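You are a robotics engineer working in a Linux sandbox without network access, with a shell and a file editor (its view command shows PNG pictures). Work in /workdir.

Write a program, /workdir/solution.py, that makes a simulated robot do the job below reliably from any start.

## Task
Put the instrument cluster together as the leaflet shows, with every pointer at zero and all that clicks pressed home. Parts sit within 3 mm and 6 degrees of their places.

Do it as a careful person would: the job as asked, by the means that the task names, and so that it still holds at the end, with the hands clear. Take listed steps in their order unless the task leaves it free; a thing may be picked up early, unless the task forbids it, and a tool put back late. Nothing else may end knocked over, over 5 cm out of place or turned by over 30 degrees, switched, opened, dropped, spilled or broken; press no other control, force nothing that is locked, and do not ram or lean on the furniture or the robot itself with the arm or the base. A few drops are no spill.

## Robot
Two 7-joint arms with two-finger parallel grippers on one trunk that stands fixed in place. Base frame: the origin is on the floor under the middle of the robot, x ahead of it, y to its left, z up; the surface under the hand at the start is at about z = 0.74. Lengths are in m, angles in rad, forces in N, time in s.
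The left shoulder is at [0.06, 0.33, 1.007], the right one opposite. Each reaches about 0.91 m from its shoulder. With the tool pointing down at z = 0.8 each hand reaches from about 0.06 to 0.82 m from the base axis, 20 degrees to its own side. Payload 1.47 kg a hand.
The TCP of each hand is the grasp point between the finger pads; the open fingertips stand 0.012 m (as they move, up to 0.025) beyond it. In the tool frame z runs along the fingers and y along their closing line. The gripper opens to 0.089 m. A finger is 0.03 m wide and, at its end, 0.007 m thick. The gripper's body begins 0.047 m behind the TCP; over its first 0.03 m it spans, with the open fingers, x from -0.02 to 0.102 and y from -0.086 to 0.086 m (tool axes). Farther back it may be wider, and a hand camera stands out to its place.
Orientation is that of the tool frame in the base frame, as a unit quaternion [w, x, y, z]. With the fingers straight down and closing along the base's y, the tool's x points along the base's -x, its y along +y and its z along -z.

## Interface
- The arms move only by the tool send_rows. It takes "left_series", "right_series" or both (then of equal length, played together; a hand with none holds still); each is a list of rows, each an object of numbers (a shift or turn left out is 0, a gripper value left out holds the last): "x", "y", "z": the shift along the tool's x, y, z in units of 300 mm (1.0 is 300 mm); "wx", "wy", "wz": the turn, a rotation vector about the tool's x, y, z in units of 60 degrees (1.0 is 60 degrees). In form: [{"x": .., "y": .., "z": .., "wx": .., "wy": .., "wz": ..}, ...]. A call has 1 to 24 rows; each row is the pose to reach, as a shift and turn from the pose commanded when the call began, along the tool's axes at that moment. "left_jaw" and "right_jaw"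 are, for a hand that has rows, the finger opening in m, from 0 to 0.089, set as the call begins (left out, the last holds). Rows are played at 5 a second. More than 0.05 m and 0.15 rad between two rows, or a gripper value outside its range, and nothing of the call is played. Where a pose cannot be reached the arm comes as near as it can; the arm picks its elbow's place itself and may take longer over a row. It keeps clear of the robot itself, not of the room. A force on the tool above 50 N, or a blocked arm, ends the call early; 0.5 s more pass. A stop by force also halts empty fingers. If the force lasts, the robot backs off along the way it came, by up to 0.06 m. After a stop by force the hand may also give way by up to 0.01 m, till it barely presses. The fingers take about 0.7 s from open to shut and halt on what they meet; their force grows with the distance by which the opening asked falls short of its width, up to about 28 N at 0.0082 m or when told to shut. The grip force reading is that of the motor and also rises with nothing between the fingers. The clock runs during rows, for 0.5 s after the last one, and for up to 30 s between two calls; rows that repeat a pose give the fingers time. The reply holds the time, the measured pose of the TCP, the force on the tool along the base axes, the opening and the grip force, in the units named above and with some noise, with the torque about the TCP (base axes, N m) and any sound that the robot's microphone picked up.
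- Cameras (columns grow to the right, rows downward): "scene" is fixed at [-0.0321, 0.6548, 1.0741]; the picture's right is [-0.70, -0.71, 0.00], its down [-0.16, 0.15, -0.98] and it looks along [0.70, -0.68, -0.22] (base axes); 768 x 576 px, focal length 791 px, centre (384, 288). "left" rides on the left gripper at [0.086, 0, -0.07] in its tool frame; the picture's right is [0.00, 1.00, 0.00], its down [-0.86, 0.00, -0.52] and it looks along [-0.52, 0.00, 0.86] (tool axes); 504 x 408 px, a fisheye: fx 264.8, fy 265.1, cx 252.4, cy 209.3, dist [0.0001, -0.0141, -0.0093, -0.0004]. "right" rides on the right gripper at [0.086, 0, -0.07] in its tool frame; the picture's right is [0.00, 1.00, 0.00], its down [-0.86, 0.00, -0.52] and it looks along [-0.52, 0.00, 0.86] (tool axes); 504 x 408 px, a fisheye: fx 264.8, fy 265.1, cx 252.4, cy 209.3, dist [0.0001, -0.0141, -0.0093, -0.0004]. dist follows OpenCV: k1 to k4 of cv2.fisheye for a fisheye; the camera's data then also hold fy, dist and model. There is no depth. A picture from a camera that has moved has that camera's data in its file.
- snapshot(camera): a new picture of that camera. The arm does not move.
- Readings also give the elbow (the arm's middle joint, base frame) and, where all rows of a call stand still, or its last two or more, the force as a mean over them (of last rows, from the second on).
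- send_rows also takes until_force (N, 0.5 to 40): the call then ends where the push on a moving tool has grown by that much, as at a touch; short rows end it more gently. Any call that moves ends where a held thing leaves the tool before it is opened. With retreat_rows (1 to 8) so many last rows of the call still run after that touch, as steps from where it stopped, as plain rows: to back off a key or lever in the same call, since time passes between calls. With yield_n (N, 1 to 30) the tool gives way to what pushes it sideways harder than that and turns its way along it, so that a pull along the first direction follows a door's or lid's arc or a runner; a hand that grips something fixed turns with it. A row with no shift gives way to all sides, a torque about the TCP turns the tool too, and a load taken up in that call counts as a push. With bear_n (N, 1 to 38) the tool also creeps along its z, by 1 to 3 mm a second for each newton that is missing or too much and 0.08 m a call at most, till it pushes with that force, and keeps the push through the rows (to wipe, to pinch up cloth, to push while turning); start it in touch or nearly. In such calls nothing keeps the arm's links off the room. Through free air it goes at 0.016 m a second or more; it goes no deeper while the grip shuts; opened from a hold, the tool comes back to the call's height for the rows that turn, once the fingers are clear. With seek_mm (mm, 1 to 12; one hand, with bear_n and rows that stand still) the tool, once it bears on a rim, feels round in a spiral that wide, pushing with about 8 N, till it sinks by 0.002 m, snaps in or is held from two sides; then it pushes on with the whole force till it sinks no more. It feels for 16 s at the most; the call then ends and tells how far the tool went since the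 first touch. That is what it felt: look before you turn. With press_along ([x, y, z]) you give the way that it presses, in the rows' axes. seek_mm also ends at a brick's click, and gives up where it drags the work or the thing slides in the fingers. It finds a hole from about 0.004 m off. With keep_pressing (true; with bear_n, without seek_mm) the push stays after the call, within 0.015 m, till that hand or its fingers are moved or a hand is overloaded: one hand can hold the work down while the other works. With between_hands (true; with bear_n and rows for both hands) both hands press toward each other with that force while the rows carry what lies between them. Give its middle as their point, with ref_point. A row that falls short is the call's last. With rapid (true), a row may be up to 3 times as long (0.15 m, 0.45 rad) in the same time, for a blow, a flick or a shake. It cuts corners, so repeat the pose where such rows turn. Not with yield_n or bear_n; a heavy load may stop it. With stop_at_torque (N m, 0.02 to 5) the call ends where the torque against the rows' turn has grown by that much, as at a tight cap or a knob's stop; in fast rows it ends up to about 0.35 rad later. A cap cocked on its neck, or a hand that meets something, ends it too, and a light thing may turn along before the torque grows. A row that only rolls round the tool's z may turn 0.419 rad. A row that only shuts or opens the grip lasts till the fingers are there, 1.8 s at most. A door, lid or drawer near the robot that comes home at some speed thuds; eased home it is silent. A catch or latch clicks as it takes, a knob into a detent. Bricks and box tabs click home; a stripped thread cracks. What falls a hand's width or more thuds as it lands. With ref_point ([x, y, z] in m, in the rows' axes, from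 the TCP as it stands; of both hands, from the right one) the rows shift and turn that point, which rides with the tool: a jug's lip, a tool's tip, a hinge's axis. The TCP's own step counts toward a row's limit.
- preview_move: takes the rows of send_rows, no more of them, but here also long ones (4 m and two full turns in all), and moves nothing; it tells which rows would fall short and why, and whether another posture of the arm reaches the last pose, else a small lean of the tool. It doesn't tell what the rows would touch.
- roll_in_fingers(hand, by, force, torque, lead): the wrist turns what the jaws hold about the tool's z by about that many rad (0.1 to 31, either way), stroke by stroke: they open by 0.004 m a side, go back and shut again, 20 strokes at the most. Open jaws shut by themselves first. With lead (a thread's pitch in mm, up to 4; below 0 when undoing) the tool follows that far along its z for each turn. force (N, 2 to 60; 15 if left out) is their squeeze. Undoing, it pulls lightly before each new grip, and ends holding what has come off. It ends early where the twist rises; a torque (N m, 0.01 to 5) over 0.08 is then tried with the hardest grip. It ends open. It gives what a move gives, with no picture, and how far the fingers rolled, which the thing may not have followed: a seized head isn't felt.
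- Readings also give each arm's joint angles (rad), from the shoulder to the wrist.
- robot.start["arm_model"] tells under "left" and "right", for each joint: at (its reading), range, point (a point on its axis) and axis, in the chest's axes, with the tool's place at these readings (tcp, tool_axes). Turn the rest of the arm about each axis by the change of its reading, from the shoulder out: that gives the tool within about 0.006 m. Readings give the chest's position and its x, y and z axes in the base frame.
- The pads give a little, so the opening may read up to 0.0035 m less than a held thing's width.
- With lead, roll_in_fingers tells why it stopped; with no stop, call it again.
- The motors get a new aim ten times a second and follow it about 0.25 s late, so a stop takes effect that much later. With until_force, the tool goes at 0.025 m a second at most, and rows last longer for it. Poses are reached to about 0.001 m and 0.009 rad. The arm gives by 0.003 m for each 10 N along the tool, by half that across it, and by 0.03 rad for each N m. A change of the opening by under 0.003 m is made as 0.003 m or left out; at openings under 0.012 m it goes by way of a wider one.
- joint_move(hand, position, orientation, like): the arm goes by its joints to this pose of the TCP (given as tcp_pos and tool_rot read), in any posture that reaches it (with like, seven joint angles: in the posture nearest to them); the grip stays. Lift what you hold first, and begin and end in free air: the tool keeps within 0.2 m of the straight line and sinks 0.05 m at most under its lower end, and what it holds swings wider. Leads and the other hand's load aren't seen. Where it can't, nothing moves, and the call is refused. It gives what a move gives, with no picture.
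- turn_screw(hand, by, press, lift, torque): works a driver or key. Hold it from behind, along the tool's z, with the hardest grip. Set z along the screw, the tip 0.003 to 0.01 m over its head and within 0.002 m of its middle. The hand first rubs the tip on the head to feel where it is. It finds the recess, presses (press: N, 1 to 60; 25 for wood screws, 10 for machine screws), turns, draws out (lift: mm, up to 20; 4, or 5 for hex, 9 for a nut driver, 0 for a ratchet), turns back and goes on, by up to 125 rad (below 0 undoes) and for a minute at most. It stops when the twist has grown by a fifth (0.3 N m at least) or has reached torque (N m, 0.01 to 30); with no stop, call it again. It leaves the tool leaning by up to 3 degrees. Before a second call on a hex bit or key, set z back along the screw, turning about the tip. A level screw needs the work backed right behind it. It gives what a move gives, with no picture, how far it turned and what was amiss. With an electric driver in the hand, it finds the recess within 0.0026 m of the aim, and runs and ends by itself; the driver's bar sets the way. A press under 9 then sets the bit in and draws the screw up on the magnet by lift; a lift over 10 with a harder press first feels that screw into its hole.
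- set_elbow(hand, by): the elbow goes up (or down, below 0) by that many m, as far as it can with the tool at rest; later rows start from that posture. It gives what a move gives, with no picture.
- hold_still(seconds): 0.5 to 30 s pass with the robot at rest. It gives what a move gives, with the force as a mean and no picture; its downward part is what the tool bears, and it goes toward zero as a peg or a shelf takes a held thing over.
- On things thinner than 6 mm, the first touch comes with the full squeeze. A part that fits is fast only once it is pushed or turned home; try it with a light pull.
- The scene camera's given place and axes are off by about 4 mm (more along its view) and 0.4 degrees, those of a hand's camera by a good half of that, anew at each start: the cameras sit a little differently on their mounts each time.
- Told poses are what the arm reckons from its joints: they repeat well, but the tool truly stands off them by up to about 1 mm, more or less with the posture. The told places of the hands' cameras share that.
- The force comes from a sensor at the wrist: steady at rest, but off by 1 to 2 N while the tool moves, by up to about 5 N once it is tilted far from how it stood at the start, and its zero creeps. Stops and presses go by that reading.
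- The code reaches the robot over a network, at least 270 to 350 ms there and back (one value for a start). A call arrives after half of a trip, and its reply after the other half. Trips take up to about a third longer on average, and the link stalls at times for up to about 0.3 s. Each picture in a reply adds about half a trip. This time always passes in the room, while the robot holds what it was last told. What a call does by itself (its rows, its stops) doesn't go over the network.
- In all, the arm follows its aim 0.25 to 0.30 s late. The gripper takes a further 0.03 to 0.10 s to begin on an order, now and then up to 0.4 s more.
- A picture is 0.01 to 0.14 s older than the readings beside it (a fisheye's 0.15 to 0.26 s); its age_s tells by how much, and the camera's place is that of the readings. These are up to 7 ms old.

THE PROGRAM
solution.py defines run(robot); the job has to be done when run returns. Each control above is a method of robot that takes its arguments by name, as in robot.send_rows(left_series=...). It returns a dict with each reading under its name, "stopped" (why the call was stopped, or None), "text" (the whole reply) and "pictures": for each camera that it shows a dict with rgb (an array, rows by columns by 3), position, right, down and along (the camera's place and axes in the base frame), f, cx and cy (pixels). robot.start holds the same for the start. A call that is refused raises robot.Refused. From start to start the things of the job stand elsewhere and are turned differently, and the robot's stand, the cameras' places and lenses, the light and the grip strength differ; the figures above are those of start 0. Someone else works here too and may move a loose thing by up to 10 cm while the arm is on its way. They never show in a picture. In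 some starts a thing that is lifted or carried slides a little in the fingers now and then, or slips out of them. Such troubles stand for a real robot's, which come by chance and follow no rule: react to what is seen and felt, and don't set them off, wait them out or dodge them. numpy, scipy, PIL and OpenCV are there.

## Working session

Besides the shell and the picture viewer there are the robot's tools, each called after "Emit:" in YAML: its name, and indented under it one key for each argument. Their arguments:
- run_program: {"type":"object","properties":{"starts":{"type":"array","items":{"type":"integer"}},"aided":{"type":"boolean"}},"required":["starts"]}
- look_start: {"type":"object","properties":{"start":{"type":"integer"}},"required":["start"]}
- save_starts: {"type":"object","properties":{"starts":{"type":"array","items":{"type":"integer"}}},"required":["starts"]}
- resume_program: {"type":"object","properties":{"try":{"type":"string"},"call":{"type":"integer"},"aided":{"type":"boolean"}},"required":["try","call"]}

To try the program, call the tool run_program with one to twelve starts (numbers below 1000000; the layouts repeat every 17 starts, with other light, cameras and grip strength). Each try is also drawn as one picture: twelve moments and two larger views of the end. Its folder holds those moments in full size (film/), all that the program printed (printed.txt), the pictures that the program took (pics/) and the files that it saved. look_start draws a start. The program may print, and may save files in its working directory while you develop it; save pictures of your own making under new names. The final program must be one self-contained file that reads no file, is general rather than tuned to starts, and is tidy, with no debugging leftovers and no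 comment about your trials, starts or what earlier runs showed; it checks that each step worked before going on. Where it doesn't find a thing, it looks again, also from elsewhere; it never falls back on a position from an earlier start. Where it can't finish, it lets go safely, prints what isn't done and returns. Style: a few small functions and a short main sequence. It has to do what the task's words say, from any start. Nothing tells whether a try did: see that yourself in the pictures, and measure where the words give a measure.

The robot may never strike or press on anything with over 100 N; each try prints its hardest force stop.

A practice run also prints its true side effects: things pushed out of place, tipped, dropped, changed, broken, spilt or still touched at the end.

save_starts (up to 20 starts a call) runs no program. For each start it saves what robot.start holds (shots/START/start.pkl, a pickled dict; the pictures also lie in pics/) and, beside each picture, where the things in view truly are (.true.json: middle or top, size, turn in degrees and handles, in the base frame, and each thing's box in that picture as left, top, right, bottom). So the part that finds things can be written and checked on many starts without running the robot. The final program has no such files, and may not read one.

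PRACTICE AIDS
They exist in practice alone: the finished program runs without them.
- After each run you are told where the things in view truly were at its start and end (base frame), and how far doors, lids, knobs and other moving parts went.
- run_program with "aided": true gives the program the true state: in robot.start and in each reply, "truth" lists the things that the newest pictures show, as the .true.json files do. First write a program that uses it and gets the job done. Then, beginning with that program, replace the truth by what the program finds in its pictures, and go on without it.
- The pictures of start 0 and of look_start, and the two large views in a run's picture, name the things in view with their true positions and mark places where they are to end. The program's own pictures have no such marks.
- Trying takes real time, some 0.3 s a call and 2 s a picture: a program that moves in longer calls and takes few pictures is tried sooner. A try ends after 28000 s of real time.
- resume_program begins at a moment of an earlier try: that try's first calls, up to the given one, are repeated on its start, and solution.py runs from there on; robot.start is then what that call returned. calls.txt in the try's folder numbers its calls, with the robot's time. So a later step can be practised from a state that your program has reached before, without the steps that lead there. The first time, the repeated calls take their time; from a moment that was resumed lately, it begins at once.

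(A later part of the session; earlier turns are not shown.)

Emit:
run_program:
  starts: [0,3,7,14]
  aided: true

```text
start 0: the program ran to its end; ended at 623 s after 300 calls; force stops 0; side effects: none; picture: runs/024_start0/film.png
truly, at the start (base frame, m): cluster circuit board middle [0.653, -0.08, 0.786], turned -90.0 degrees; dial plate middle [0.653, 0.205, 0.763], turned -90.0 degrees; blue dial lamp middle [0.532, 0.091, 0.754], turned -98.0 degrees; blue dial lamp middle [0.734, 0.271, 0.746], turned -10.0 degrees; mileage display middle [0.534, 0.339, 0.756], turned 18.0 degrees; long orange pointer middle [0.494, 0.129, 0.759], turned -90.0 degrees; long orange pointer middle [0.494, 0.237, 0.759], turned -90.0 degrees; short orange pointer middle [0.5, 0.177, 0.759], turned -90.0 degrees; short orange pointer middle [0.5, 0.285, 0.759], turned -90.0 degrees; black cluster hood middle [0.487, -0.408, 0.759], turned -96.0 degrees; clear cluster lens middle [0.634, -0.424, 0.763], turned -96.0 degrees; red trip button middle [0.42, -0.009, 0.754], turned -32.0 degrees; cluster housing middle [0.503, -0.08, 0.763], turned -90.0 degrees; wide blue kit board middle [0.565, 0.058, 0.75], turned -90.0 degrees; small blue kit board middle [0.554, -0.415, 0.753], turned -96.0 degrees
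truly, at the end (base frame, m): cluster circuit board middle [0.503, -0.081, 0.782], turned -90.0 degrees; dial plate middle [0.503, -0.08, 0.773], turned -90.0 degrees; blue dial lamp middle [0.532, 0.091, 0.754], turned -98.0 degrees; blue dial lamp middle [0.728, 0.155, 0.746], turned -29.0 degrees; blue dial lamp middle [0.73, 0.202, 0.746], turned -60.0 degrees; blue dial lamp middle [0.734, 0.271, 0.746], turned -10.0 degrees; mileage display middle [0.534, 0.339, 0.756], turned 18.0 degrees; long orange pointer middle [0.5, -0.12, 0.783], turned -90.0 degrees; long orange pointer middle [0.5, -0.024, 0.783], turned -89.0 degrees; short orange pointer middle [0.498, -0.183, 0.783], turned -94.0 degrees; short orange pointer middle [0.499, 0.027, 0.783], turned -91.0 degrees; black cluster hood middle [0.503, -0.08, 0.785], turned -90.0 degrees; clear cluster lens middle [0.634, -0.424, 0.763], turned -96.0 degrees; red trip button middle [0.42, -0.009, 0.754], turned -32.0 degrees; small blue kit board middle [0.554, -0.415, 0.753], turned -96.0 degrees; blue t-shirt middle [0.908, -0.591, 0.784], its own corners (two of the hem, then the upper outer ends) [[0.9, -0.498, 0.743], [0.927, -0.602, 0.742], [0.779, -0.511, 0.752], [0.968, -0.523, 0.741]], the middle of its top edge [0.876, -0.702, 0.744], 12% lying open
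262 lens: the lens has been moved
297 lens: the lens has been moved
300 Not done: lens, catches of the lens, button
300 cpu 118

start 3: the program ran to its end; ended at 610 s after 300 calls; force stops 0; side effects: none; picture: runs/024_start3/film.png
truly, at the start (base frame, m): cluster circuit board middle [0.603, 0.02, 0.786], turned -90.0 degrees; dial plate middle [0.603, 0.305, 0.763], turned -90.0 degrees; blue dial lamp middle [0.486, 0.197, 0.754], turned -3.0 degrees; blue dial lamp middle [0.706, 0.236, 0.746], turned -56.0 degrees; blue dial lamp middle [0.534, 0.293, 0.754], turned -40.0 degrees; blue dial lamp middle [0.53, 0.054, 0.754], turned 32.0 degrees; mileage display middle [0.416, 0.402, 0.756], turned -61.0 degrees; long orange pointer middle [0.444, 0.229, 0.759], turned -90.0 degrees; long orange pointer middle [0.444, 0.337, 0.759], turned -90.0 degrees; short orange pointer middle [0.45, 0.277, 0.759], turned -90.0 degrees; short orange pointer middle [0.45, 0.385, 0.759], turned -90.0 degrees; black cluster hood middle [0.447, -0.323, 0.759], turned -86.0 degrees; clear cluster lens middle [0.594, -0.313, 0.763], turned -86.0 degrees; red trip button middle [0.68, 0.147, 0.746], turned -93.0 degrees; wide blue kit board middle [0.515, 0.158, 0.75], turned -90.0 degrees; cluster housing middle [0.453, 0.02, 0.763], turned -90.0 degrees
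truly, at the end (base frame, m): cluster circuit board middle [0.454, 0.02, 0.782], turned -90.0 degrees; dial plate middle [0.454, 0.02, 0.773], turned -90.0 degrees; blue dial lamp middle [0.486, 0.196, 0.754], turned -71.0 degrees; blue dial lamp middle [0.706, 0.236, 0.746], turned -56.0 degrees; blue dial lamp middle [0.534, 0.292, 0.754], turned -126.0 degrees; blue dial lamp middle [0.53, 0.054, 0.754], turned -34.0 degrees; mileage display middle [0.417, 0.402, 0.756], turned -61.0 degrees; long orange pointer middle [0.452, -0.019, 0.783], turned -91.0 degrees; long orange pointer middle [0.451, 0.077, 0.783], turned -90.0 degrees; short orange pointer middle [0.449, 0.128, 0.783], turned -89.0 degrees; short orange pointer middle [0.449, -0.082, 0.783], turned -89.0 degrees; black cluster hood middle [0.453, 0.02, 0.785], turned -90.0 degrees; clear cluster lens middle [0.594, -0.313, 0.763], turned -86.0 degrees; red trip button middle [0.68, 0.147, 0.746], turned -93.0 degrees; blue t-shirt middle [0.858, -0.492, 0.784], its own corners (two of the hem, then the upper outer ends) [[0.85, -0.398, 0.743], [0.877, -0.502, 0.742], [0.729, -0.411, 0.752], [0.917, -0.423, 0.741]], the middle of its top edge [0.826, -0.602, 0.744], 12% lying open; small blue kit board middle [0.514, -0.319, 0.753], turned -86.0 degrees
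263 lens: the lens has been moved
297 lens: the lens has been moved
300 Not done: lens, catches of the lens, button
300 cpu 119

start 7: the program ran to its end; ended at 625 s after 312 calls; force stops 0; side effects: none; picture: runs/024_start7/film.png
truly, at the start (base frame, m): cluster circuit board middle [0.603, -0.08, 0.786], turned -90.0 degrees; dial plate middle [0.684, 0.259, 0.759], turned 20.0 degrees; blue dial lamp middle [0.372, 0.037, 0.754], turned -124.0 degrees; blue dial lamp middle [0.648, 0.112, 0.754], turned -91.0 degrees; blue dial lamp middle [0.37, 0.085, 0.754], turned -8.0 degrees; blue dial lamp middle [0.413, 0.289, 0.754], turned 3.0 degrees; mileage display middle [0.465, 0.349, 0.754], turned -112.0 degrees; long orange pointer middle [0.444, 0.129, 0.759], turned -90.0 degrees; long orange pointer middle [0.444, 0.237, 0.759], turned -90.0 degrees; short orange pointer middle [0.45, 0.177, 0.759], turned -90.0 degrees; short orange pointer middle [0.45, 0.285, 0.759], turned -90.0 degrees; black cluster hood middle [0.424, -0.519, 0.759], turned 88.0 degrees; clear cluster lens middle [0.593, -0.403, 0.763], turned -81.0 degrees; red trip button middle [0.494, 0.102, 0.754], turned 171.0 degrees; cluster housing middle [0.453, -0.08, 0.763], turned -90.0 degrees; wide blue kit board middle [0.515, 0.058, 0.75], turned -90.0 degrees
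truly, at the end (base frame, m): cluster circuit board middle [0.454, -0.081, 0.782], turned -90.0 degrees; dial plate middle [0.453, -0.081, 0.773], turned -90.0 degrees; blue dial lamp middle [0.372, 0.037, 0.754], turned -124.0 degrees; blue dial lamp middle [0.648, 0.112, 0.754], turned -91.0 degrees; blue dial lamp middle [0.37, 0.085, 0.754], turned -8.0 degrees; blue dial lamp middle [0.413, 0.289, 0.754], turned 3.0 degrees; mileage display middle [0.465, 0.349, 0.754], turned -112.0 degrees; long orange pointer middle [0.452, -0.119, 0.783], turned -96.0 degrees; long orange pointer middle [0.451, -0.024, 0.783], turned -90.0 degrees; short orange pointer middle [0.449, 0.027, 0.783], turned -89.0 degrees; short orange pointer middle [0.449, -0.183, 0.783], turned -89.0 degrees; black cluster hood middle [0.454, -0.08, 0.785], turned 90.0 degrees; clear cluster lens middle [0.593, -0.403, 0.763], turned -81.0 degrees; red trip button middle [0.494, 0.102, 0.754], turned 171.0 degrees; blue t-shirt middle [0.858, -0.591, 0.784], its own corners (two of the hem, then the upper outer ends) [[0.85, -0.498, 0.743], [0.877, -0.602, 0.742], [0.729, -0.511, 0.752], [0.918, -0.523, 0.741]], the middle of its top edge [0.826, -0.702, 0.744], 12% lying open; small blue kit board middle [0.514, -0.416, 0.753], turned -81.0 degrees
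274 lens: the lens has been moved
309 lens: the lens has been moved
312 Not done: lens, catches of the lens, button
312 cpu 119

start 14: the program ran to its end; ended at 439 s after 263 calls; force stops 0; side effects: ic board is still touched; picture: runs/024_start14/film.png
truly, at the start (base frame, m): cluster circuit board middle [0.753, -0.03, 0.786], turned -90.0 degrees; dial plate middle [0.753, 0.255, 0.763], turned -90.0 degrees; blue dial lamp middle [0.869, 0.189, 0.746], turned -82.0 degrees; blue dial lamp middle [0.513, 0.222, 0.754], turned -38.0 degrees; blue dial lamp middle [0.841, 0.054, 0.746], turned 172.0 degrees; blue dial lamp middle [0.707, 0.212, 0.754], turned -171.0 degrees; mileage display middle [0.629, 0.39, 0.756], turned 86.0 degrees; long orange pointer middle [0.594, 0.179, 0.759], turned -90.0 degrees; long orange pointer middle [0.594, 0.287, 0.759], turned -90.0 degrees; short orange pointer middle [0.6, 0.227, 0.759], turned -90.0 degrees; short orange pointer middle [0.6, 0.335, 0.759], turned -90.0 degrees; black cluster hood middle [0.614, -0.398, 0.759], turned 101.0 degrees; clear cluster lens middle [0.75, -0.373, 0.763], turned -84.0 degrees; red trip button middle [0.555, 0.329, 0.754], turned 96.0 degrees; wide blue kit board middle [0.665, 0.108, 0.75], turned -90.0 degrees; cluster housing middle [0.603, -0.03, 0.763], turned -90.0 degrees
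truly, at the end (base frame, m): cluster circuit board middle [0.412, -0.548, 0.946], turned 91.0 degrees; dial plate middle [0.753, 0.255, 0.763], turned -90.0 degrees; blue dial lamp middle [0.869, 0.189, 0.746], turned -82.0 degrees; blue dial lamp middle [0.513, 0.222, 0.754], turned -38.0 degrees; blue dial lamp middle [0.841, 0.054, 0.746], turned 172.0 degrees; blue dial lamp middle [0.707, 0.212, 0.754], turned -171.0 degrees; mileage display middle [0.629, 0.391, 0.756], turned 86.0 degrees; long orange pointer middle [0.594, 0.179, 0.759], turned -90.0 degrees; long orange pointer middle [0.594, 0.287, 0.759], turned -90.0 degrees; short orange pointer middle [0.6, 0.227, 0.759], turned -90.0 degrees; short orange pointer middle [0.6, 0.335, 0.759], turned -90.0 degrees; black cluster hood middle [0.614, -0.398, 0.759], turned 101.0 degrees; clear cluster lens middle [0.75, -0.373, 0.763], turned -84.0 degrees; red trip button middle [0.555, 0.329, 0.754], turned 96.0 degrees; small blue kit board middle [0.67, -0.381, 0.753], turned -84.0 degrees
143 circuit board: the circuit board did not go in
259 circuit board: the circuit board did not go in
261 a pose is out of reach
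263 Not done: circuit board, dial plate, pointer, pointer, pointer, pointer, hood, lens, catches of the lens, button
263 cpu 126
```

```bash
cd /workdir && wc -l src/*.py && cat x.py full.py mk.sh && cat src/10_base.py src/15_shapes.py
```

```text
  117 src/10_base.py
  217 src/15_shapes.py
  241 src/20_vision.py
  186 src/30_hand.py
  168 src/40_bench.py
  247 src/50_handling.py
  143 src/55_lens.py
  206 src/60_steps.py
 1525 total
TRIES=2; SKIP=(2,3,4,5,6)

import time as _time, traceback as _tb
_run=run; _R=[None]; _N=[None]
def _say(t): _N[0].write(t+'\n'); _N[0].flush()
_print=print
def print(*a,**k):
    t=' '.join(map(str,a)); _say('%3d !! '%_R[0].n+t); _print('%d '%_R[0].n+t,flush=True)
def note(what,name,value,T):
    _say('%3d %s %s %.2f '%(_R[0].n,what,name,value)+' '.join('%g'%x for x in (np.r_[T[:3,3]*1e3,np.degrees(rotvec(T))] if np.linalg.norm(T[:3,3])<.15 else show(T)).round(1)+0))
def _wrap(name,step):
    def f(bench):
        _say('== %s (call %d, cpu %.0f)'%(name,_R[0].n,_time.process_time()))
        step(bench)
    return f
def run(robot):
    _N[0]=open('notes.txt','w'); _R[0]=Logged(robot,REPLAY)
    STEPS[:]=[(n,_wrap(n,s)) for k,(n,s) in enumerate(STEPS) if k not in SKIP]
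    if TRIES: globals()['ATTEMPTS']=TRIES
    try: _run(_R[0])
    except Exception: print(_tb.format_exc()[-900:])
    print('cpu %.0f'%_time.process_time())
REPLAY=None; SKIP=(); TRIES=None
#!/bin/bash
# mk.sh [experiment.py]: sources + dev logger + experiment -> solution.py
cd /workdir
if [ -z "$1" ]; then cat src/*.py > solution.py; else cat src/*.py devlog.py "$@" > solution.py; fi
python3 -m py_compile solution.py
"""Puts the instrument cluster together in the order of the leaflet.

Poses are 4x4 matrices. Part frames have x to the right and y to the rear of the
finished cluster and z up; their measures are given in mm.
"""
from collections import namedtuple
from functools import lru_cache

import cv2
import numpy as np
from scipy.spatial.transform import Rotation

MM = 1e-3


class Trouble(Exception):
    """A step did not work out."""


class Blocked(Trouble):
    """A part cannot be got at where it lies."""


# ---------------------------------------------------------------- poses

def pose(position=(0, 0, 0), rotation=np.eye(3)):
    T = np.eye(4)
    T[:3, :3], T[:3, 3] = rotation, position
    return T


def shift(x=0.0, y=0.0, z=0.0):
    """A shift in mm."""
    return pose(np.array([x, y, z]) * MM)


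def spin(vector):
    """A turn by a rotation vector in rad."""
    return pose(rotation=cv2.Rodrigues(np.array(vector, float))[0])


def turn(x=0.0, y=0.0, z=0.0):
    """A turn by a rotation vector in degrees."""
    return spin(np.radians([x, y, z]))


def inv(T):
    return pose(-T[:3, :3].T @ T[:3, 3], T[:3, :3].T)


def apply(T, points):
    return np.asarray(points) @ T[:3, :3].T + T[:3, 3]


def rotvec(T):
    return Rotation.from_matrix(T[:3, :3]).as_rotvec()


def unit(v):
    return v / (np.linalg.norm(v, axis=-1, keepdims=True) + 1e-12)


def grid(xs, ys):
    """Points in the plane z = 0, rows by columns, from coordinates in mm."""
    return np.stack(np.broadcast_arrays(xs[None], ys[:, None], 0.0), -1) * MM


def heading(T):
    return np.degrees(np.arctan2(T[1, 0], T[0, 0]))


def tilt(T):
    return np.degrees(np.arccos(np.clip(T[2, 2], -1, 1)))


def level(T):
    return pose(T[:3, 3]) @ turn(z=heading(T))


def apart(A, B):
    """The distance in mm and the angle in degrees between two poses."""
    return np.linalg.norm(A[:3, 3] - B[:3, 3]) / MM, np.degrees(np.linalg.norm(rotvec(inv(A) @ B)))


def blend(A, B, t):
    T = A @ spin(rotvec(inv(A) @ B) * t)
    T[:3, 3] = A[:3, 3] + t * (B[:3, 3] - A[:3, 3])
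    return T


def sweep(A, B, roll):
    """Poses from A to B that turn about their own z the way round that comes nearest to roll (rad)."""
    D = inv(A) @ B
    twist = np.arctan2(D[1, 0] - D[0, 1], D[0, 0] + D[1, 1])
    twist += 2 * np.pi * round((roll - twist) / (2 * np.pi))
    return [blend(A, B @ spin((0, 0, -twist)), t) @ spin((0, 0, twist * t)) for t in np.linspace(0, 1, 4)]


DOWN = turn(y=180)
CAMERA = shift(85.6, 0, -69.9) @ turn(y=-31.15) @ turn(z=90)


def hand_at(position, yaw=0.0, lean=0.0):
    """A tool pose pointing down; at yaw 0 its camera is on the robot's side, and lean tips it forward."""
    return pose(position) @ turn(z=yaw) @ turn(y=-lean) @ DOWN


def tip_length(width):
    """How far the fingertips stand beyond the TCP (mm) at this opening (mm)."""
    return np.sqrt(55 ** 2 - (width / 2 - 9) ** 2) - 29.0


def pinch(width, depth, yaw=0.0, offset=0.0, lean=0.0):
    """A tool pose that grips the origin, offset mm toward the camera and depth mm over the fingers' lowest corner."""
    a = np.radians(lean)
    beyond = (depth - (15.5 - np.sign(lean) * offset) * abs(np.sin(a))) / np.cos(a)
    return hand_at((0, 0, 0), yaw, lean) @ shift(-offset, 0, beyond - tip_length(width))


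# ---------------------------------------------------------------- shapes

# A colour is log(red / green), log(blue / green), their tolerance, and the range of log(green), all against white.
BLUE, GREEN = (-0.47, 0.41, 0.09, -2.0, 0.2), (-0.52, -0.32, 0.22, -2.0, 0.2)
MINT, GLASS = (-0.19, -0.07, 0.08, -1.2, 0.6), (-0.29, 0.32, 0.08, -1.5, 0.2)
WHITE, BLACK = (-0.02, 0.02, 0.14, -0.1, 2.0), (-0.03, 0.07, 0.25, -5.0, -0.75)
GREY, OLIVE = (-0.04, 0.07, 0.1, -1.2, 0.3), (-0.04, -0.2, 0.14, -1.4, 0.4)
COBALT, IVORY = (-0.45, 0.58, 0.11, -2.0, 0.2), (0.0, 0.01, 0.16, -0.5, 2.0)
RED, ORANGE = (1.15, 0.0, 0.65, -3.0, 0.2), (0.65, -0.1, 0.62, -1.5, 0.5)
AMBER, SLATE = (0.3, -0.75, 0.45, -2.0, 0.5), (-0.03, 0.07, 0.2, -5.0, -0.4)


def line(a, b, sign=0, step=4.0):
    """Edge samples: point, tangent and contrast (1: brighter on the tangent's left seen from above)."""
    a, b = np.array(a, float), np.array(b, float)
    n = max(2, int(np.linalg.norm(b - a) / step))
    t = np.linspace(0, 1, n + 2)[1:-1, None]
    return np.hstack([(a + t * (b - a)) * MM, np.tile([*unit(b - a), sign], (n, 1))])


def frame(x, y, z, w, h, sign=0, step=4.0):
    corners = [(x + i * w / 2, y + j * h / 2, z) for i, j in ((-1, -1), (1, -1), (1, 1), (-1, 1))]
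    return np.vstack([line(corners[k - 1], corners[k], sign, step) for k in range(4)])


def ring(x, y, z, r, sign=0, n=16):
    a = np.arange(n) * 2 * np.pi / n
    c, s, one = np.cos(a), np.sin(a), np.ones(n)
    return np.stack([(x + r * c) * MM, (y + r * s) * MM, z * one * MM, -s, c, 0 * one, sign * one], 1)


def slab(origin, rays, low, high, axis):
    along = np.where(np.abs(rays[..., axis]) < 1e-9, 1e-9, rays[..., axis])
    a, b = (low - origin[axis]) / along, (high - origin[axis]) / along
    return np.minimum(a, b), np.maximum(a, b)


class Box:
    def __init__(self, x, y, z, colour=None):
        self.low, self.high = np.sort([x, y, z], 1).T * MM
        self.colour, self.hull = colour, np.array([(a, b, c) for a in x for b in y for c in z]) * MM

    def span(self, origin, rays):
        """Where the rays enter and leave the solid."""
        enter, leave = zip(*(slab(origin, rays, self.low[k], self.high[k], k) for k in range(3)))
        return np.max(enter, 0), np.min(leave, 0)

    def outline(self, eye):
        (x0, y0, z0), (x1, y1, z1) = self.low / MM, self.high / MM
        return np.vstack([frame((x0 + x1) / 2, (y0 + y1) / 2, z, x1 - x0, y1 - y0, 0, 1.2) for z in (z0, z1)]
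                         + [line((x, y, z0), (x, y, z1), 0, 1.2) for x in (x0, x1) for y in (y0, y1)])

    def gap(self, points):
        """The least sideways distance to points that the box comes to or passes when it moves along z."""
        points = points[points[:, 2] < self.high[2] + 0.7 * MM, :2]
        outside = np.maximum(0, np.maximum(self.low[:2] - points, points - self.high[:2]))
        return np.hypot(*outside.T).min(initial=1.0) / MM


class Rod:
    """An upright cylinder."""

    def __init__(self, x, y, z, r, colour=None):
        self.centre, self.z, self.r = np.array([x, y]) * MM, np.array(z) * MM, r * MM
        self.colour, self.hull = colour, np.vstack([ring(x, y, end, r)[:, :3] for end in z])

    def span(self, origin, rays):
        o, d = origin[:2] - self.centre, rays[..., :2]
        a, b = d[..., 0] ** 2 + d[..., 1] ** 2 + 1e-14, d @ o
        square = b * b - a * (o @ o - self.r ** 2)
        root = np.sqrt(np.abs(square)) * np.sign(square)
        enter, leave = slab(origin, rays, *self.z, 2)
        return np.maximum((-b - root) / a, enter), np.minimum((-b + root) / a, leave)

    def outline(self, eye):
        (x, y), (z0, z1), r, way = self.centre / MM, self.z / MM, self.r / MM, eye[:2] - self.centre
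        sides = np.arctan2(way[1], way[0]) + np.arccos(self.r / max(self.r, np.linalg.norm(way))) * np.array([-1, 1])
        return np.vstack([ring(x, y, z, r, 0, int(6 * r)) for z in (z0, z1)]
                         + [line((*p, z0), (*p, z1), 0, 1.0) for p in zip(x + r * np.cos(sides), y + r * np.sin(sides))])


class Shape:
    """Coloured solids.

    rests are the poses in which they lie over the ground, marks the edges that show them (else their
    outlines do), keys the colours by which they are found, flips the moves that are easy to mistake,
    and tips the degrees by which they may lie aslant.
    """

    def __init__(self, name, solids, rests=(), marks=(), keys=None, flips=(), tips=0.01):
        self.name, self.solids, self.rests, self.marks, self.tips = name, solids, rests, list(marks), tips
        self.hull = np.vstack([solid.hull for solid in solids])
        self.middle = (self.hull.min(0) + self.hull.max(0)) / 2
        self.radius = np.linalg.norm(self.hull - self.middle, axis=1).max()
        self.big, self.flips = self.radius > 0.05, [np.eye(4), *flips]
        self.colours = list(dict.fromkeys(solid.colour for solid in solids if solid.colour))
        self.keys = keys or self.colours

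    def edges(self, eye):
        return np.vstack(self.marks or [solid.outline(eye) for solid in self.solids])

    def cast(self, eye, rays):
        """How far the rays go to the shape, and the number of the colour that they meet (-1: none)."""
        depth, paint = np.full(rays.shape[:-1], np.inf), np.full(rays.shape[:-1], -1)
        for solid in self.solids:
            enter, leave = solid.span(eye, rays)
            first = (enter > 0) & (enter < leave) & (enter < depth)
            depth[first], paint[first] = enter[first], self.colours.index(solid.colour) if solid.colour else -1
        return depth, paint

    def hides(self, eye, points, margin=0.6 * MM):
        depth = np.linalg.norm(points - eye, axis=-1)
        rays, hidden = (points - eye) / depth[..., None], np.zeros(depth.shape, bool)
        for solid in self.solids:
            enter, leave = solid.span(eye, rays)
            hidden |= (enter > 0) & (np.minimum(leave, depth) - enter > margin)
        return hidden

    def gap(self, points):
        return min(solid.gap(points) for solid in self.solids)


def gripper_shape(width, grow=0.0):
    """The gripper in its tool frame, with the edges of the fingers that its camera sees."""
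    h, t, g = width / 2, tip_length(width), grow
    solids, marks = [Box((-40, 38), (-54, 54), (-150, -44 + g)), Box((38, 112), (-22, 22), (-110, -50))], []
    for s in (-1, 1):
        solids += [Box((-15.5 - g, 15.5 + g), (s * (h - g), s * (h + 7 + g)), (t - 42, t + g)),
                   Box((-8 - g, 8 + g), (s * h, s * (h + 13 + g)), (t - 42, t - 9 + g)),
                   Box((-16 - g, 16 + g), (s * (h - g - 2), s * (h / 2 + 52 + g)), (-60, t - 42 + g))]
        marks += [line((15.25, s * (h + 7.3), t - 15), (15.25, s * (h + 7.3), t - 4), 0, 1.0),
                  line((-15.35, s * (h + 0.3), t - 19), (-15.35, s * (h + 0.3), t - 3), 0, 1.5),
                  line((-14, s * (h + 0.3), t - 1.2), (14, s * (h + 0.3), t - 1.2), 0, 2.0)]
    return Shape('gripper', solids, marks=marks)


def walls(x, y, z, thick, colour=None):
    return ([Box((-x, x), (s * y, s * (y - thick)), z, colour) for s in (-1, 1)]
            + [Box((s * x, s * (x - thick)), (-y, y), z, colour) for s in (-1, 1)])


def mirrored(*places):
    return [(s * x, y) for x, y in places for s in (-1, 1)]


def pointer_shape(name, radius, length):
    """The origin is on top of the hub, and the needle lies along x."""
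    return Shape(name, [Rod(0, 0, (-10, 0), radius, BLACK), Box((radius, length), (-1.1, 1.1), (-6, -4.5), ORANGE)],
                 [shift(z=10)])


SOCKETS, SPINDLES = mirrored((21, 27), (79, -29)), mirrored((48, 6), (105, -2))
SLOT, STEM, ZERO = (0, -33), (108, -36), -135

HOUSING = Shape('housing', walls(128, 52, (-30, 0), 2, WHITE) + [Box((-126, 126), (-50, 50), (-30, -28), WHITE)],
                [shift(z=30)], [frame(0, 0, 0, 256, 104, 1), frame(0, 0, 0, 252, 100, -1)],
                flips=[shift(-18), shift(18)])
CIRCUIT = Shape('circuit board',
                [Box((-124, 124), (-48, 48), (-1.6, 0), GREEN), Rod(*STEM, (0, 50), 1.6)]
                + [Rod(*p, (0, 8), 14.4, WHITE) for p in SPINDLES] + [Rod(*p, (8, 26), 1.2) for p in SPINDLES],
                [shift(z=13.6)],
                [frame(0, 0, 0, 248, 96, step=8), frame(*SLOT, 0, 24.8, 3.7, -1, 3)]
                + [ring(*p, 0, 3.6, -1, 12) for p in SOCKETS] + [ring(*p, 8, 14.5, 1, 24) for p in SPINDLES],
                flips=[turn(z=180)], tips=1)
DIAL = Shape('dial plate',
             [Box((-124, 124), (-48, 48), (-2, 0), SLATE), Box((-14, 14), (29, 43), (0, 11), SLATE)]
             + [Box((x * 80, x * 100), (y * 38, y * 46), (-19, -2)) for x in (-1, 1) for y in (-1, 1)],
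             [shift(z=19)],
             [frame(0, 0, 0, 248, 96, step=6), frame(*SLOT, 0, 31.7, 13.7)]
             + [ring(*p, 0, r + d * 0.45, d, 24) for p, r in zip(SPINDLES, (37.75, 37.75, 16.75, 16.75))
                for d in (-1, 1)],
             flips=[turn(z=180)], tips=1)
HOOD = Shape('hood', walls(131, 55, (-23, 0), 7, BLACK), [shift(z=23)],
             [frame(0, 0, z, w, h) for z, w, h in ((0, 262, 110), (0, 248, 96), (-23, 262, 110))], tips=2)
LENS = Shape('lens', [Box((-134, 134), (-58, 58), (-11, 0), GLASS), Rod(*STEM, (0, 0.3), 6.5, BLACK)], [shift(z=20)],
             [ring(*STEM, 0.3, 6.5, -1, 24), ring(*STEM, 0.3, 3.7, 1, 12), frame(0, 0, 0, 268, 116, 1, 8)],
             [GLASS], [turn(z=180)])
LAMP = Shape('lamp', [Rod(0, 0, (-4.5, 0), 3.25, COBALT), Rod(0, 0, (0, 9), 5.7, COBALT),
                      Rod(0, 0, (9, 14), 2.5, IVORY)], [shift(z=5.75) @ turn(x=90), np.eye(4)])
DISPLAY = Shape('display',
                [Box((-17, 17), (-8, 8), (0, 15), GREY), Box((-12, 12), (-1.5, 1.5), (-4.5, 0), BLACK),
                 Box((-17, 17), (-7.9, 7.9), (15, 15.05), OLIVE), Box((-16, 16), (-7.4, -5.6), (15, 15.1), AMBER)],
                [shift(z=8) @ turn(x=90), np.eye(4)],
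                [Box((-17, 17), (-8, 8), (0, 15)).outline(None), Box((-12, 12), (-1.5, 1.5), (-4.5, 0)).outline(None)],
                [GREY, OLIVE], [turn(z=180), shift(z=15) @ turn(y=180), shift(z=15) @ turn(x=180)], 3)
BUTTON = Shape('button', [Rod(0, 0, (-13, 0), 4.7, RED), Rod(0, 0, (-7.5, -4.5), 5.5, RED)], [shift(z=13)])
TIP = Shape('spindle', [Rod(0, 0, (-1, 0), 1.2)], marks=[ring(0, 0, 0, 1.2, 1, 12)])
LONG, SHORT = pointer_shape('long pointer', 7, 35), pointer_shape('short pointer', 5.5, 16)

# The kit board has the frame of the housing that stands on it; the leaflet leans back from its foot.
BOARD = Shape('kit board', [Box((-423, 147), (-93, 217), (-38, -30)), Box((-407.8, -196.2), (36, 68), (-30, -24))]
              + [Box((x * 58, x * 66), (104, 196), (-30, -18)) for x in (-1, 1)]
              + [Box((x * 110, x * 137), (y * 35, y * 60), (-30, -16)) for x in (-1, 1) for y in (-1, 1)]
              + [Rod(-200 - 54 * k, 0, (-30, -24), 7) for k in range(4)] + [Rod(-200, -55, (-30, -20), 2)])
FOOT = Shape('leaflet', [Box((-210, 210), (0, 30), (0, 1), WHITE), Box((-210, 210), (-20, 0), (0, 1), MINT)],
             [shift(z=-8)])
LEAFLET = Shape('leaflet', [Box((-225, 225), (0, 10), (0, 330))])


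class Part:
    """A shape at a pose."""

    def __init__(self, shape, where):
        self.shape, self.pose = shape, where

    @property
    def middle(self):
        return apply(self.pose, self.shape.middle)

    @property
    def upright(self):
        return tilt(self.pose) < 30

    def overlaps(self, other, share):
        return np.linalg.norm((self.middle - other.middle)[:2]) < share * max(self.shape.radius, other.shape.radius)
```

```bash
cd /workdir && cat src/20_vision.py
```

```text
# ---------------------------------------------------------------- pictures

class View:
    """A picture of a hand's camera, with the pose of the tool that took it."""

    def __init__(self, picture, hand):
        self.hand, self.tool, self.width, self.maps = hand, hand.pose, hand.width, {}
        self.rgb = picture['rgb'].astype(np.float32)
        self.focal = np.array([picture['f'], picture['fy']])
        self.centre = np.array([picture['cx'], picture['cy']]) - 0.5
        self.dist = np.array([*picture['dist'][::-1], 1.0])
        self.gripper = gripper_shape(self.width, grow=1.2)
        red, green, blue = np.log(cv2.GaussianBlur(self.rgb, (0, 0), 0.6) + 3).transpose(2, 0, 1)
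        self.tint = np.dstack([red - green, blue - green, green])

    @property
    def camera(self):
        return self.tool @ self.hand.mount

    def project(self, points):
        """Pixels of points given in the camera's frame."""
        r = np.linalg.norm(points[..., :2], axis=-1) + 1e-12
        angle = np.arctan2(r, points[..., 2])
        return self.centre + self.focal * points[..., :2] * (angle * np.polyval(self.dist, angle ** 2) / r)[..., None]

    def shows(self, points, others=()):
        """Which points of the camera's frame are in the picture and hidden by neither the gripper nor other things."""
        pixels, size = self.project(points), np.array(self.rgb.shape[1::-1])
        seen = ((pixels > 3) & (pixels < size - 4)).all(-1) & (unit(points)[..., 2] > 0.53)
        seen &= ~self.gripper.hides(self.hand.mount[:3, 3], apply(self.hand.mount, points), 0.0)
        for other in others:
            into = inv(other.pose) @ self.camera
            rays, centre = unit(points), apply(inv(into), other.shape.middle)
            near = seen & (np.linalg.norm(np.cross(rays, centre), axis=-1) < other.shape.radius)
            seen[near] = ~other.shape.hides(into[:3, 3], apply(into, points[near]))
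        return seen

    def closeness(self, point, others=()):
        """How well a point of the base frame is seen: zero if it is not."""
        point = apply(inv(self.camera), [point])
        return (self.shows(point, others) * point[:, 2] / (point ** 2).sum())[0]

    def white(self):
        """The tint of white in this camera, from the blue of the kit boards."""
        tints, blue = self.tint.reshape(-1, 3), np.array(BLUE[:2])
        for tolerance in (0.25, 0.15, 0.08, 0.05, 0.05):
            near = tints[(np.abs(tints[:, :2] - blue) < tolerance).all(1) & (tints[:, 2] > 3.3)]
            if len(near) < 1500:
                return None
            blue = np.median(near[:, :2], 0)
        return np.median(near, 0) - (*BLUE[:2], -0.48)

    def likeness(self, colour, pixels):
        """How like a colour the picture is at these pixels, from 0 to 1."""
        if colour not in self.maps:
            u, v, light = (self.tint - self.hand.white).transpose(2, 0, 1)
            off = ((u - colour[0]) ** 2 + (v - colour[1]) ** 2) / colour[2] ** 2
            within = np.clip(0.5 + 4 * np.minimum(light - colour[3], colour[4] - light), 0, 1)
            self.maps[colour] = (within / (1 + off ** 2)).astype(np.float32)
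        return sample(self.maps[colour], pixels)

    def seen(self, colour, points):
        """How like a colour these points of the base frame look; zero where they are out of sight."""
        points = apply(inv(self.camera), points)
        return self.shows(points) * self.likeness(colour, self.project(points))

    def find_edges(self, T, edges, reach):
        """For each edge sample the strongest step in colour across it: pixel, normal and weight."""
        points = apply(T, edges[:, :3])
        pixels = self.project(points)
        along = unit(self.project(points + 1e-4 * edges[:, 3:6] @ T[:3, :3].T) - pixels)
        normal = along[:, ::-1] * (1, -1)
        offsets = np.arange(-reach - 1, reach + 1.01, 0.25)
        across = pixels[:, None] + offsets[:, None] * normal[:, None]
        profile = sum(sample(self.rgb, across + k * along[:, None], cv2.INTER_CUBIC) for k in (-1, 0, 1)) / 3
        step, offsets = profile[:, 6:] - profile[:, :-6], offsets[3:-3]
        strength = np.where(edges[:, 6:] == 0, np.linalg.norm(step, axis=2), edges[:, 6:] * step.sum(2) / 1.7)
        before, here, after = strength[:, :-2], strength[:, 1:-1], strength[:, 2:]
        peaks = np.where((here >= before) & (here > after), here, 0) / (1 + (offsets[1:-1] / reach) ** 2)
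        best = np.arange(len(edges)), peaks.argmax(1)
        a, b, c = before[best], here[best], after[best]
        offset = offsets[1:-1][best[1]] + 0.25 * np.clip((a - c) / (2 * (a - 2 * b + c) - 1e-6), -1, 1)
        return pixels + offset[:, None] * normal, normal, np.clip((peaks[best] - 5) / 20, 0, 1)


def sample(image, pixels, how=cv2.INTER_LINEAR):
    return cv2.remap(image, pixels.astype(np.float32), None, how)


# ---------------------------------------------------------------- finding parts

@lru_cache(None)
def template(shape, rest):
    """A resting shape seen from above: its pose over the ground, pixel size, height, and its colours' masks by yaw."""
    T = pose(-apply(shape.rests[rest], shape.middle) * (1, 1, 0)) @ shape.rests[rest]
    pixel = float(np.clip(shape.radius / MM / 14, 1.2, 3.5))
    count = int(shape.radius / MM / pixel) + 5
    steps = (np.arange(3 * (2 * count + 1)) - 3 * count - 1) * pixel / 3
    eye = apply(inv(T), (0, 0, 20.0))
    depth, paint = shape.cast(eye, unit(apply(inv(T), grid(steps, steps)) - eye))
    masks, turned = {}, {}
    for colour in shape.keys:
        inner = (paint == shape.colours.index(colour)).astype(np.float32)
        if inner.sum() > 100:
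            outer = cv2.dilate(inner, cv2.getStructuringElement(cv2.MORPH_ELLIPSE, (21, 21))) - inner
            masks[colour] = 9 * cv2.resize(inner / inner.sum() - outer / outer.sum(), (2 * count + 1,) * 2,
                                           interpolation=cv2.INTER_AREA)
    for yaw in range(0, 360, 3 if shape.big else 15):
        about = cv2.getRotationMatrix2D((count, count), -yaw, 1)
        new = np.array([cv2.warpAffine(mask, about, mask.shape) for mask in masks.values()])
        if all(np.abs(new - old).sum() > 0.13 * np.abs(new).sum() for old in turned.values()):
            turned[yaw] = new
    return T, pixel, 20 - np.median(depth[paint >= 0]), list(masks), turned


def sightings(view, shape, ground, centre, reach, others=()):
    """Score, pose and the point seen, for the places within reach mm that look like a shape resting at this height."""
    for rest in range(len(shape.rests)):
        T, pixel, height, colours, turned = template(shape, rest)
        steps = np.arange(-reach, reach, pixel)
        plane = grid(steps, steps) + (*centre[:2], ground + height)
        points = apply(inv(view.camera), plane)
        seen, pixels = view.shows(points, others), view.project(points)
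        layers = [np.where(seen, view.likeness(colour, pixels), np.float32(0.3)) for colour in colours]
        scores = [np.prod([cv2.filter2D(layer, -1, mask).clip(0) for layer, mask in zip(layers, masks)], 0)
                  for masks in turned.values()]
        best, yaws = np.max(scores, 0) ** (1 / len(colours)), np.array(list(turned))[np.argmax(scores, 0)]
        for _ in range(6):
            row, column = np.unravel_index(best.argmax(), best.shape)
            if best[row, column] > 0.2:
                place = pose((*plane[row, column, :2], ground)) @ turn(z=yaws[row, column]) @ T
                yield float(best[row, column]), place, plane[row, column]
            cv2.circle(best, (int(column), int(row)), int(shape.radius / MM / pixel), -1, -1)


def fit_edges(pairs, place, spread, reaches):
    """Finds the parameters x for which the marks of shapes best match pictures.

    pairs holds (view, shape, other things in the way); place(x) gives each shape's pose in
    its camera, and spread how far each parameter is expected to be from zero.
    Returns x and the share of the edges that were found where they belong.
    """
    spread = np.asarray(spread, float)
    x, share = np.zeros(len(spread)), 0.0
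    for reach in reaches:
        found = []
        for k, ((view, shape, others), T) in enumerate(zip(pairs, place(x))):
            edges = shape.edges(inv(T)[:3, 3])
            if others is not None:
                edges = edges[~shape.hides(inv(T)[:3, 3], edges[:, :3]) & view.shows(apply(T, edges[:, :3]), others)]
            if len(edges) > 8:
                found.append((k, view, edges[:, :3], *view.find_edges(T, edges, reach)))
        if not found:
            return x, 0.0

        def misses(x):
            poses = place(x)
            return np.concatenate([((view.project(apply(poses[k], points)) - pixels) * normal).sum(1)
                                   for k, view, points, pixels, normal, _ in found])
        clear = np.concatenate([f[-1] for f in found])
        miss, change = misses(x), np.zeros(len(x))
        slopes = np.stack([(misses(x + 0.01 * e) - miss) / 0.01 for e in np.eye(len(x))], 1)
        for scale in (0.6, 0.4, 0.25, 0.2, 0.2):
            weight = 4 * clear / (1 + ((miss + slopes @ change) / (scale * reach)) ** 2) ** 2
            change = -np.linalg.solve(slopes.T * weight @ slopes + np.diag(spread ** -2),
                                      slopes.T * weight @ miss + x / spread ** 2)
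        x = x + change
        share = np.mean((clear > 0.15) & (np.abs(miss + slopes @ change) < 0.7))
    return x, share


def nudge(x):
    return shift(*x[:3]) @ turn(*x[3:6])


FIXED = 1e-3
FLAT = (5, 5, 2, FIXED, FIXED, 4)
FREE = (5, 5, 5, 3, 3, 4)
WIDE, NARROW = (7, 5, 3.5, 2.5, 1.5, 1.5), (3, 2, 1.5, 1.5)


def locate(views, shape, guess, spread=FLAT, reaches=WIDE, others=()):
    """A part's pose near a guess, by its edges, and how well it matches; spread is along and about its axes."""
    cameras = [inv(view.camera) @ guess for view in views]
    x, share = fit_edges([(view, shape, others) for view in views],
                         lambda x: [C @ nudge(x) for C in cameras], spread, reaches)
    return guess @ nudge(x), share


def resemblance(views, shape, T, others=()):
    """How well the pictures show each colour of a shape where it belongs, from 0 to 1."""
    steps, found = np.linspace(-1, 1, 80) * shape.radius / MM, [[] for _ in shape.colours]
    for view in views:
        C = inv(view.camera) @ T
        centre = apply(C, shape.middle)
        across = unit(np.cross(centre, (0.4, 1, 0)))
        rays = unit(apply(pose(centre, np.transpose([across, np.cross(unit(centre), across), unit(centre)])),
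                          grid(steps, steps)))
        depth, paint = shape.cast(inv(C)[:3, 3], rays @ C[:3, :3])
        points = rays * np.minimum(depth, 1.0)[..., None]
        facing = np.hypot(*np.gradient(np.minimum(depth, 1.0))) < 2 * (steps[1] - steps[0]) * MM
        seen, pixels = view.shows(points, others) & facing, view.project(points)
        for k, colour in enumerate(shape.colours):
            found[k] += view.likeness(colour, pixels)[seen & (paint == k)].tolist()
    return np.mean([(sum(values) + 3) / (len(values) + 10) for values in found])


def along_axes(spread, T):
    """A spread given along the axes of one frame, along those of the frame T in it."""
    return np.sqrt(np.reshape(spread, (2, 3)) ** 2 @ T[:3, :3] ** 2).ravel()


def settle(views, shape, guess, others=(), sure=False):
    """The pose of a resting part near a rough guess, turned the way that matches best, and how well it does.

    Unless the pictures are sure to tell its height, a small part is taken to lie at the height guessed.
    """
    spread = (6, 6, 2, shape.tips, shape.tips, 4) if shape.big else (3, 3, 2 if sure else 0.3, shape.tips, shape.tips, 10)
    fits = [locate(views, shape, T, along_axes(spread, T), (10, *WIDE) if shape.big else WIDE, others)
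            for T in (guess @ flip for flip in shape.flips) if T[2, 2] > -0.5]
    return max(((T, (share + resemblance(views, shape, T, others)) / 2) for T, share in fits), key=lambda fit: fit[1])


def calibrate(hand, views, parts):
    """Finds how the camera sits on its hand from its own fingers and from level parts; returns how well all fits."""
    pairs = [pair for view in views
             for pair in [(view, gripper_shape(view.width), None)] + [(view, part.shape, ()) for part in parts]]

    def poses(x):
        return [level(part.pose) @ shift(*p[:3]) @ turn(z=p[3]) for part, p in zip(parts, x[6:].reshape(-1, 4))]

    def place(x):
        mount = inv(CAMERA @ nudge(x))
        return [mount @ T for view in views for T in (np.eye(4), *(inv(view.tool) @ T for T in poses(x)))]
    x, share = fit_edges(pairs, place, [3, 3, 5, 0.4, 0.4, 0.4] + [6, 6, 6, 3] * len(parts), (14, 10) + WIDE)
    hand.mount = CAMERA @ nudge(x)
    for part, T in zip(parts, poses(x)):
        part.pose = T
    return share
```

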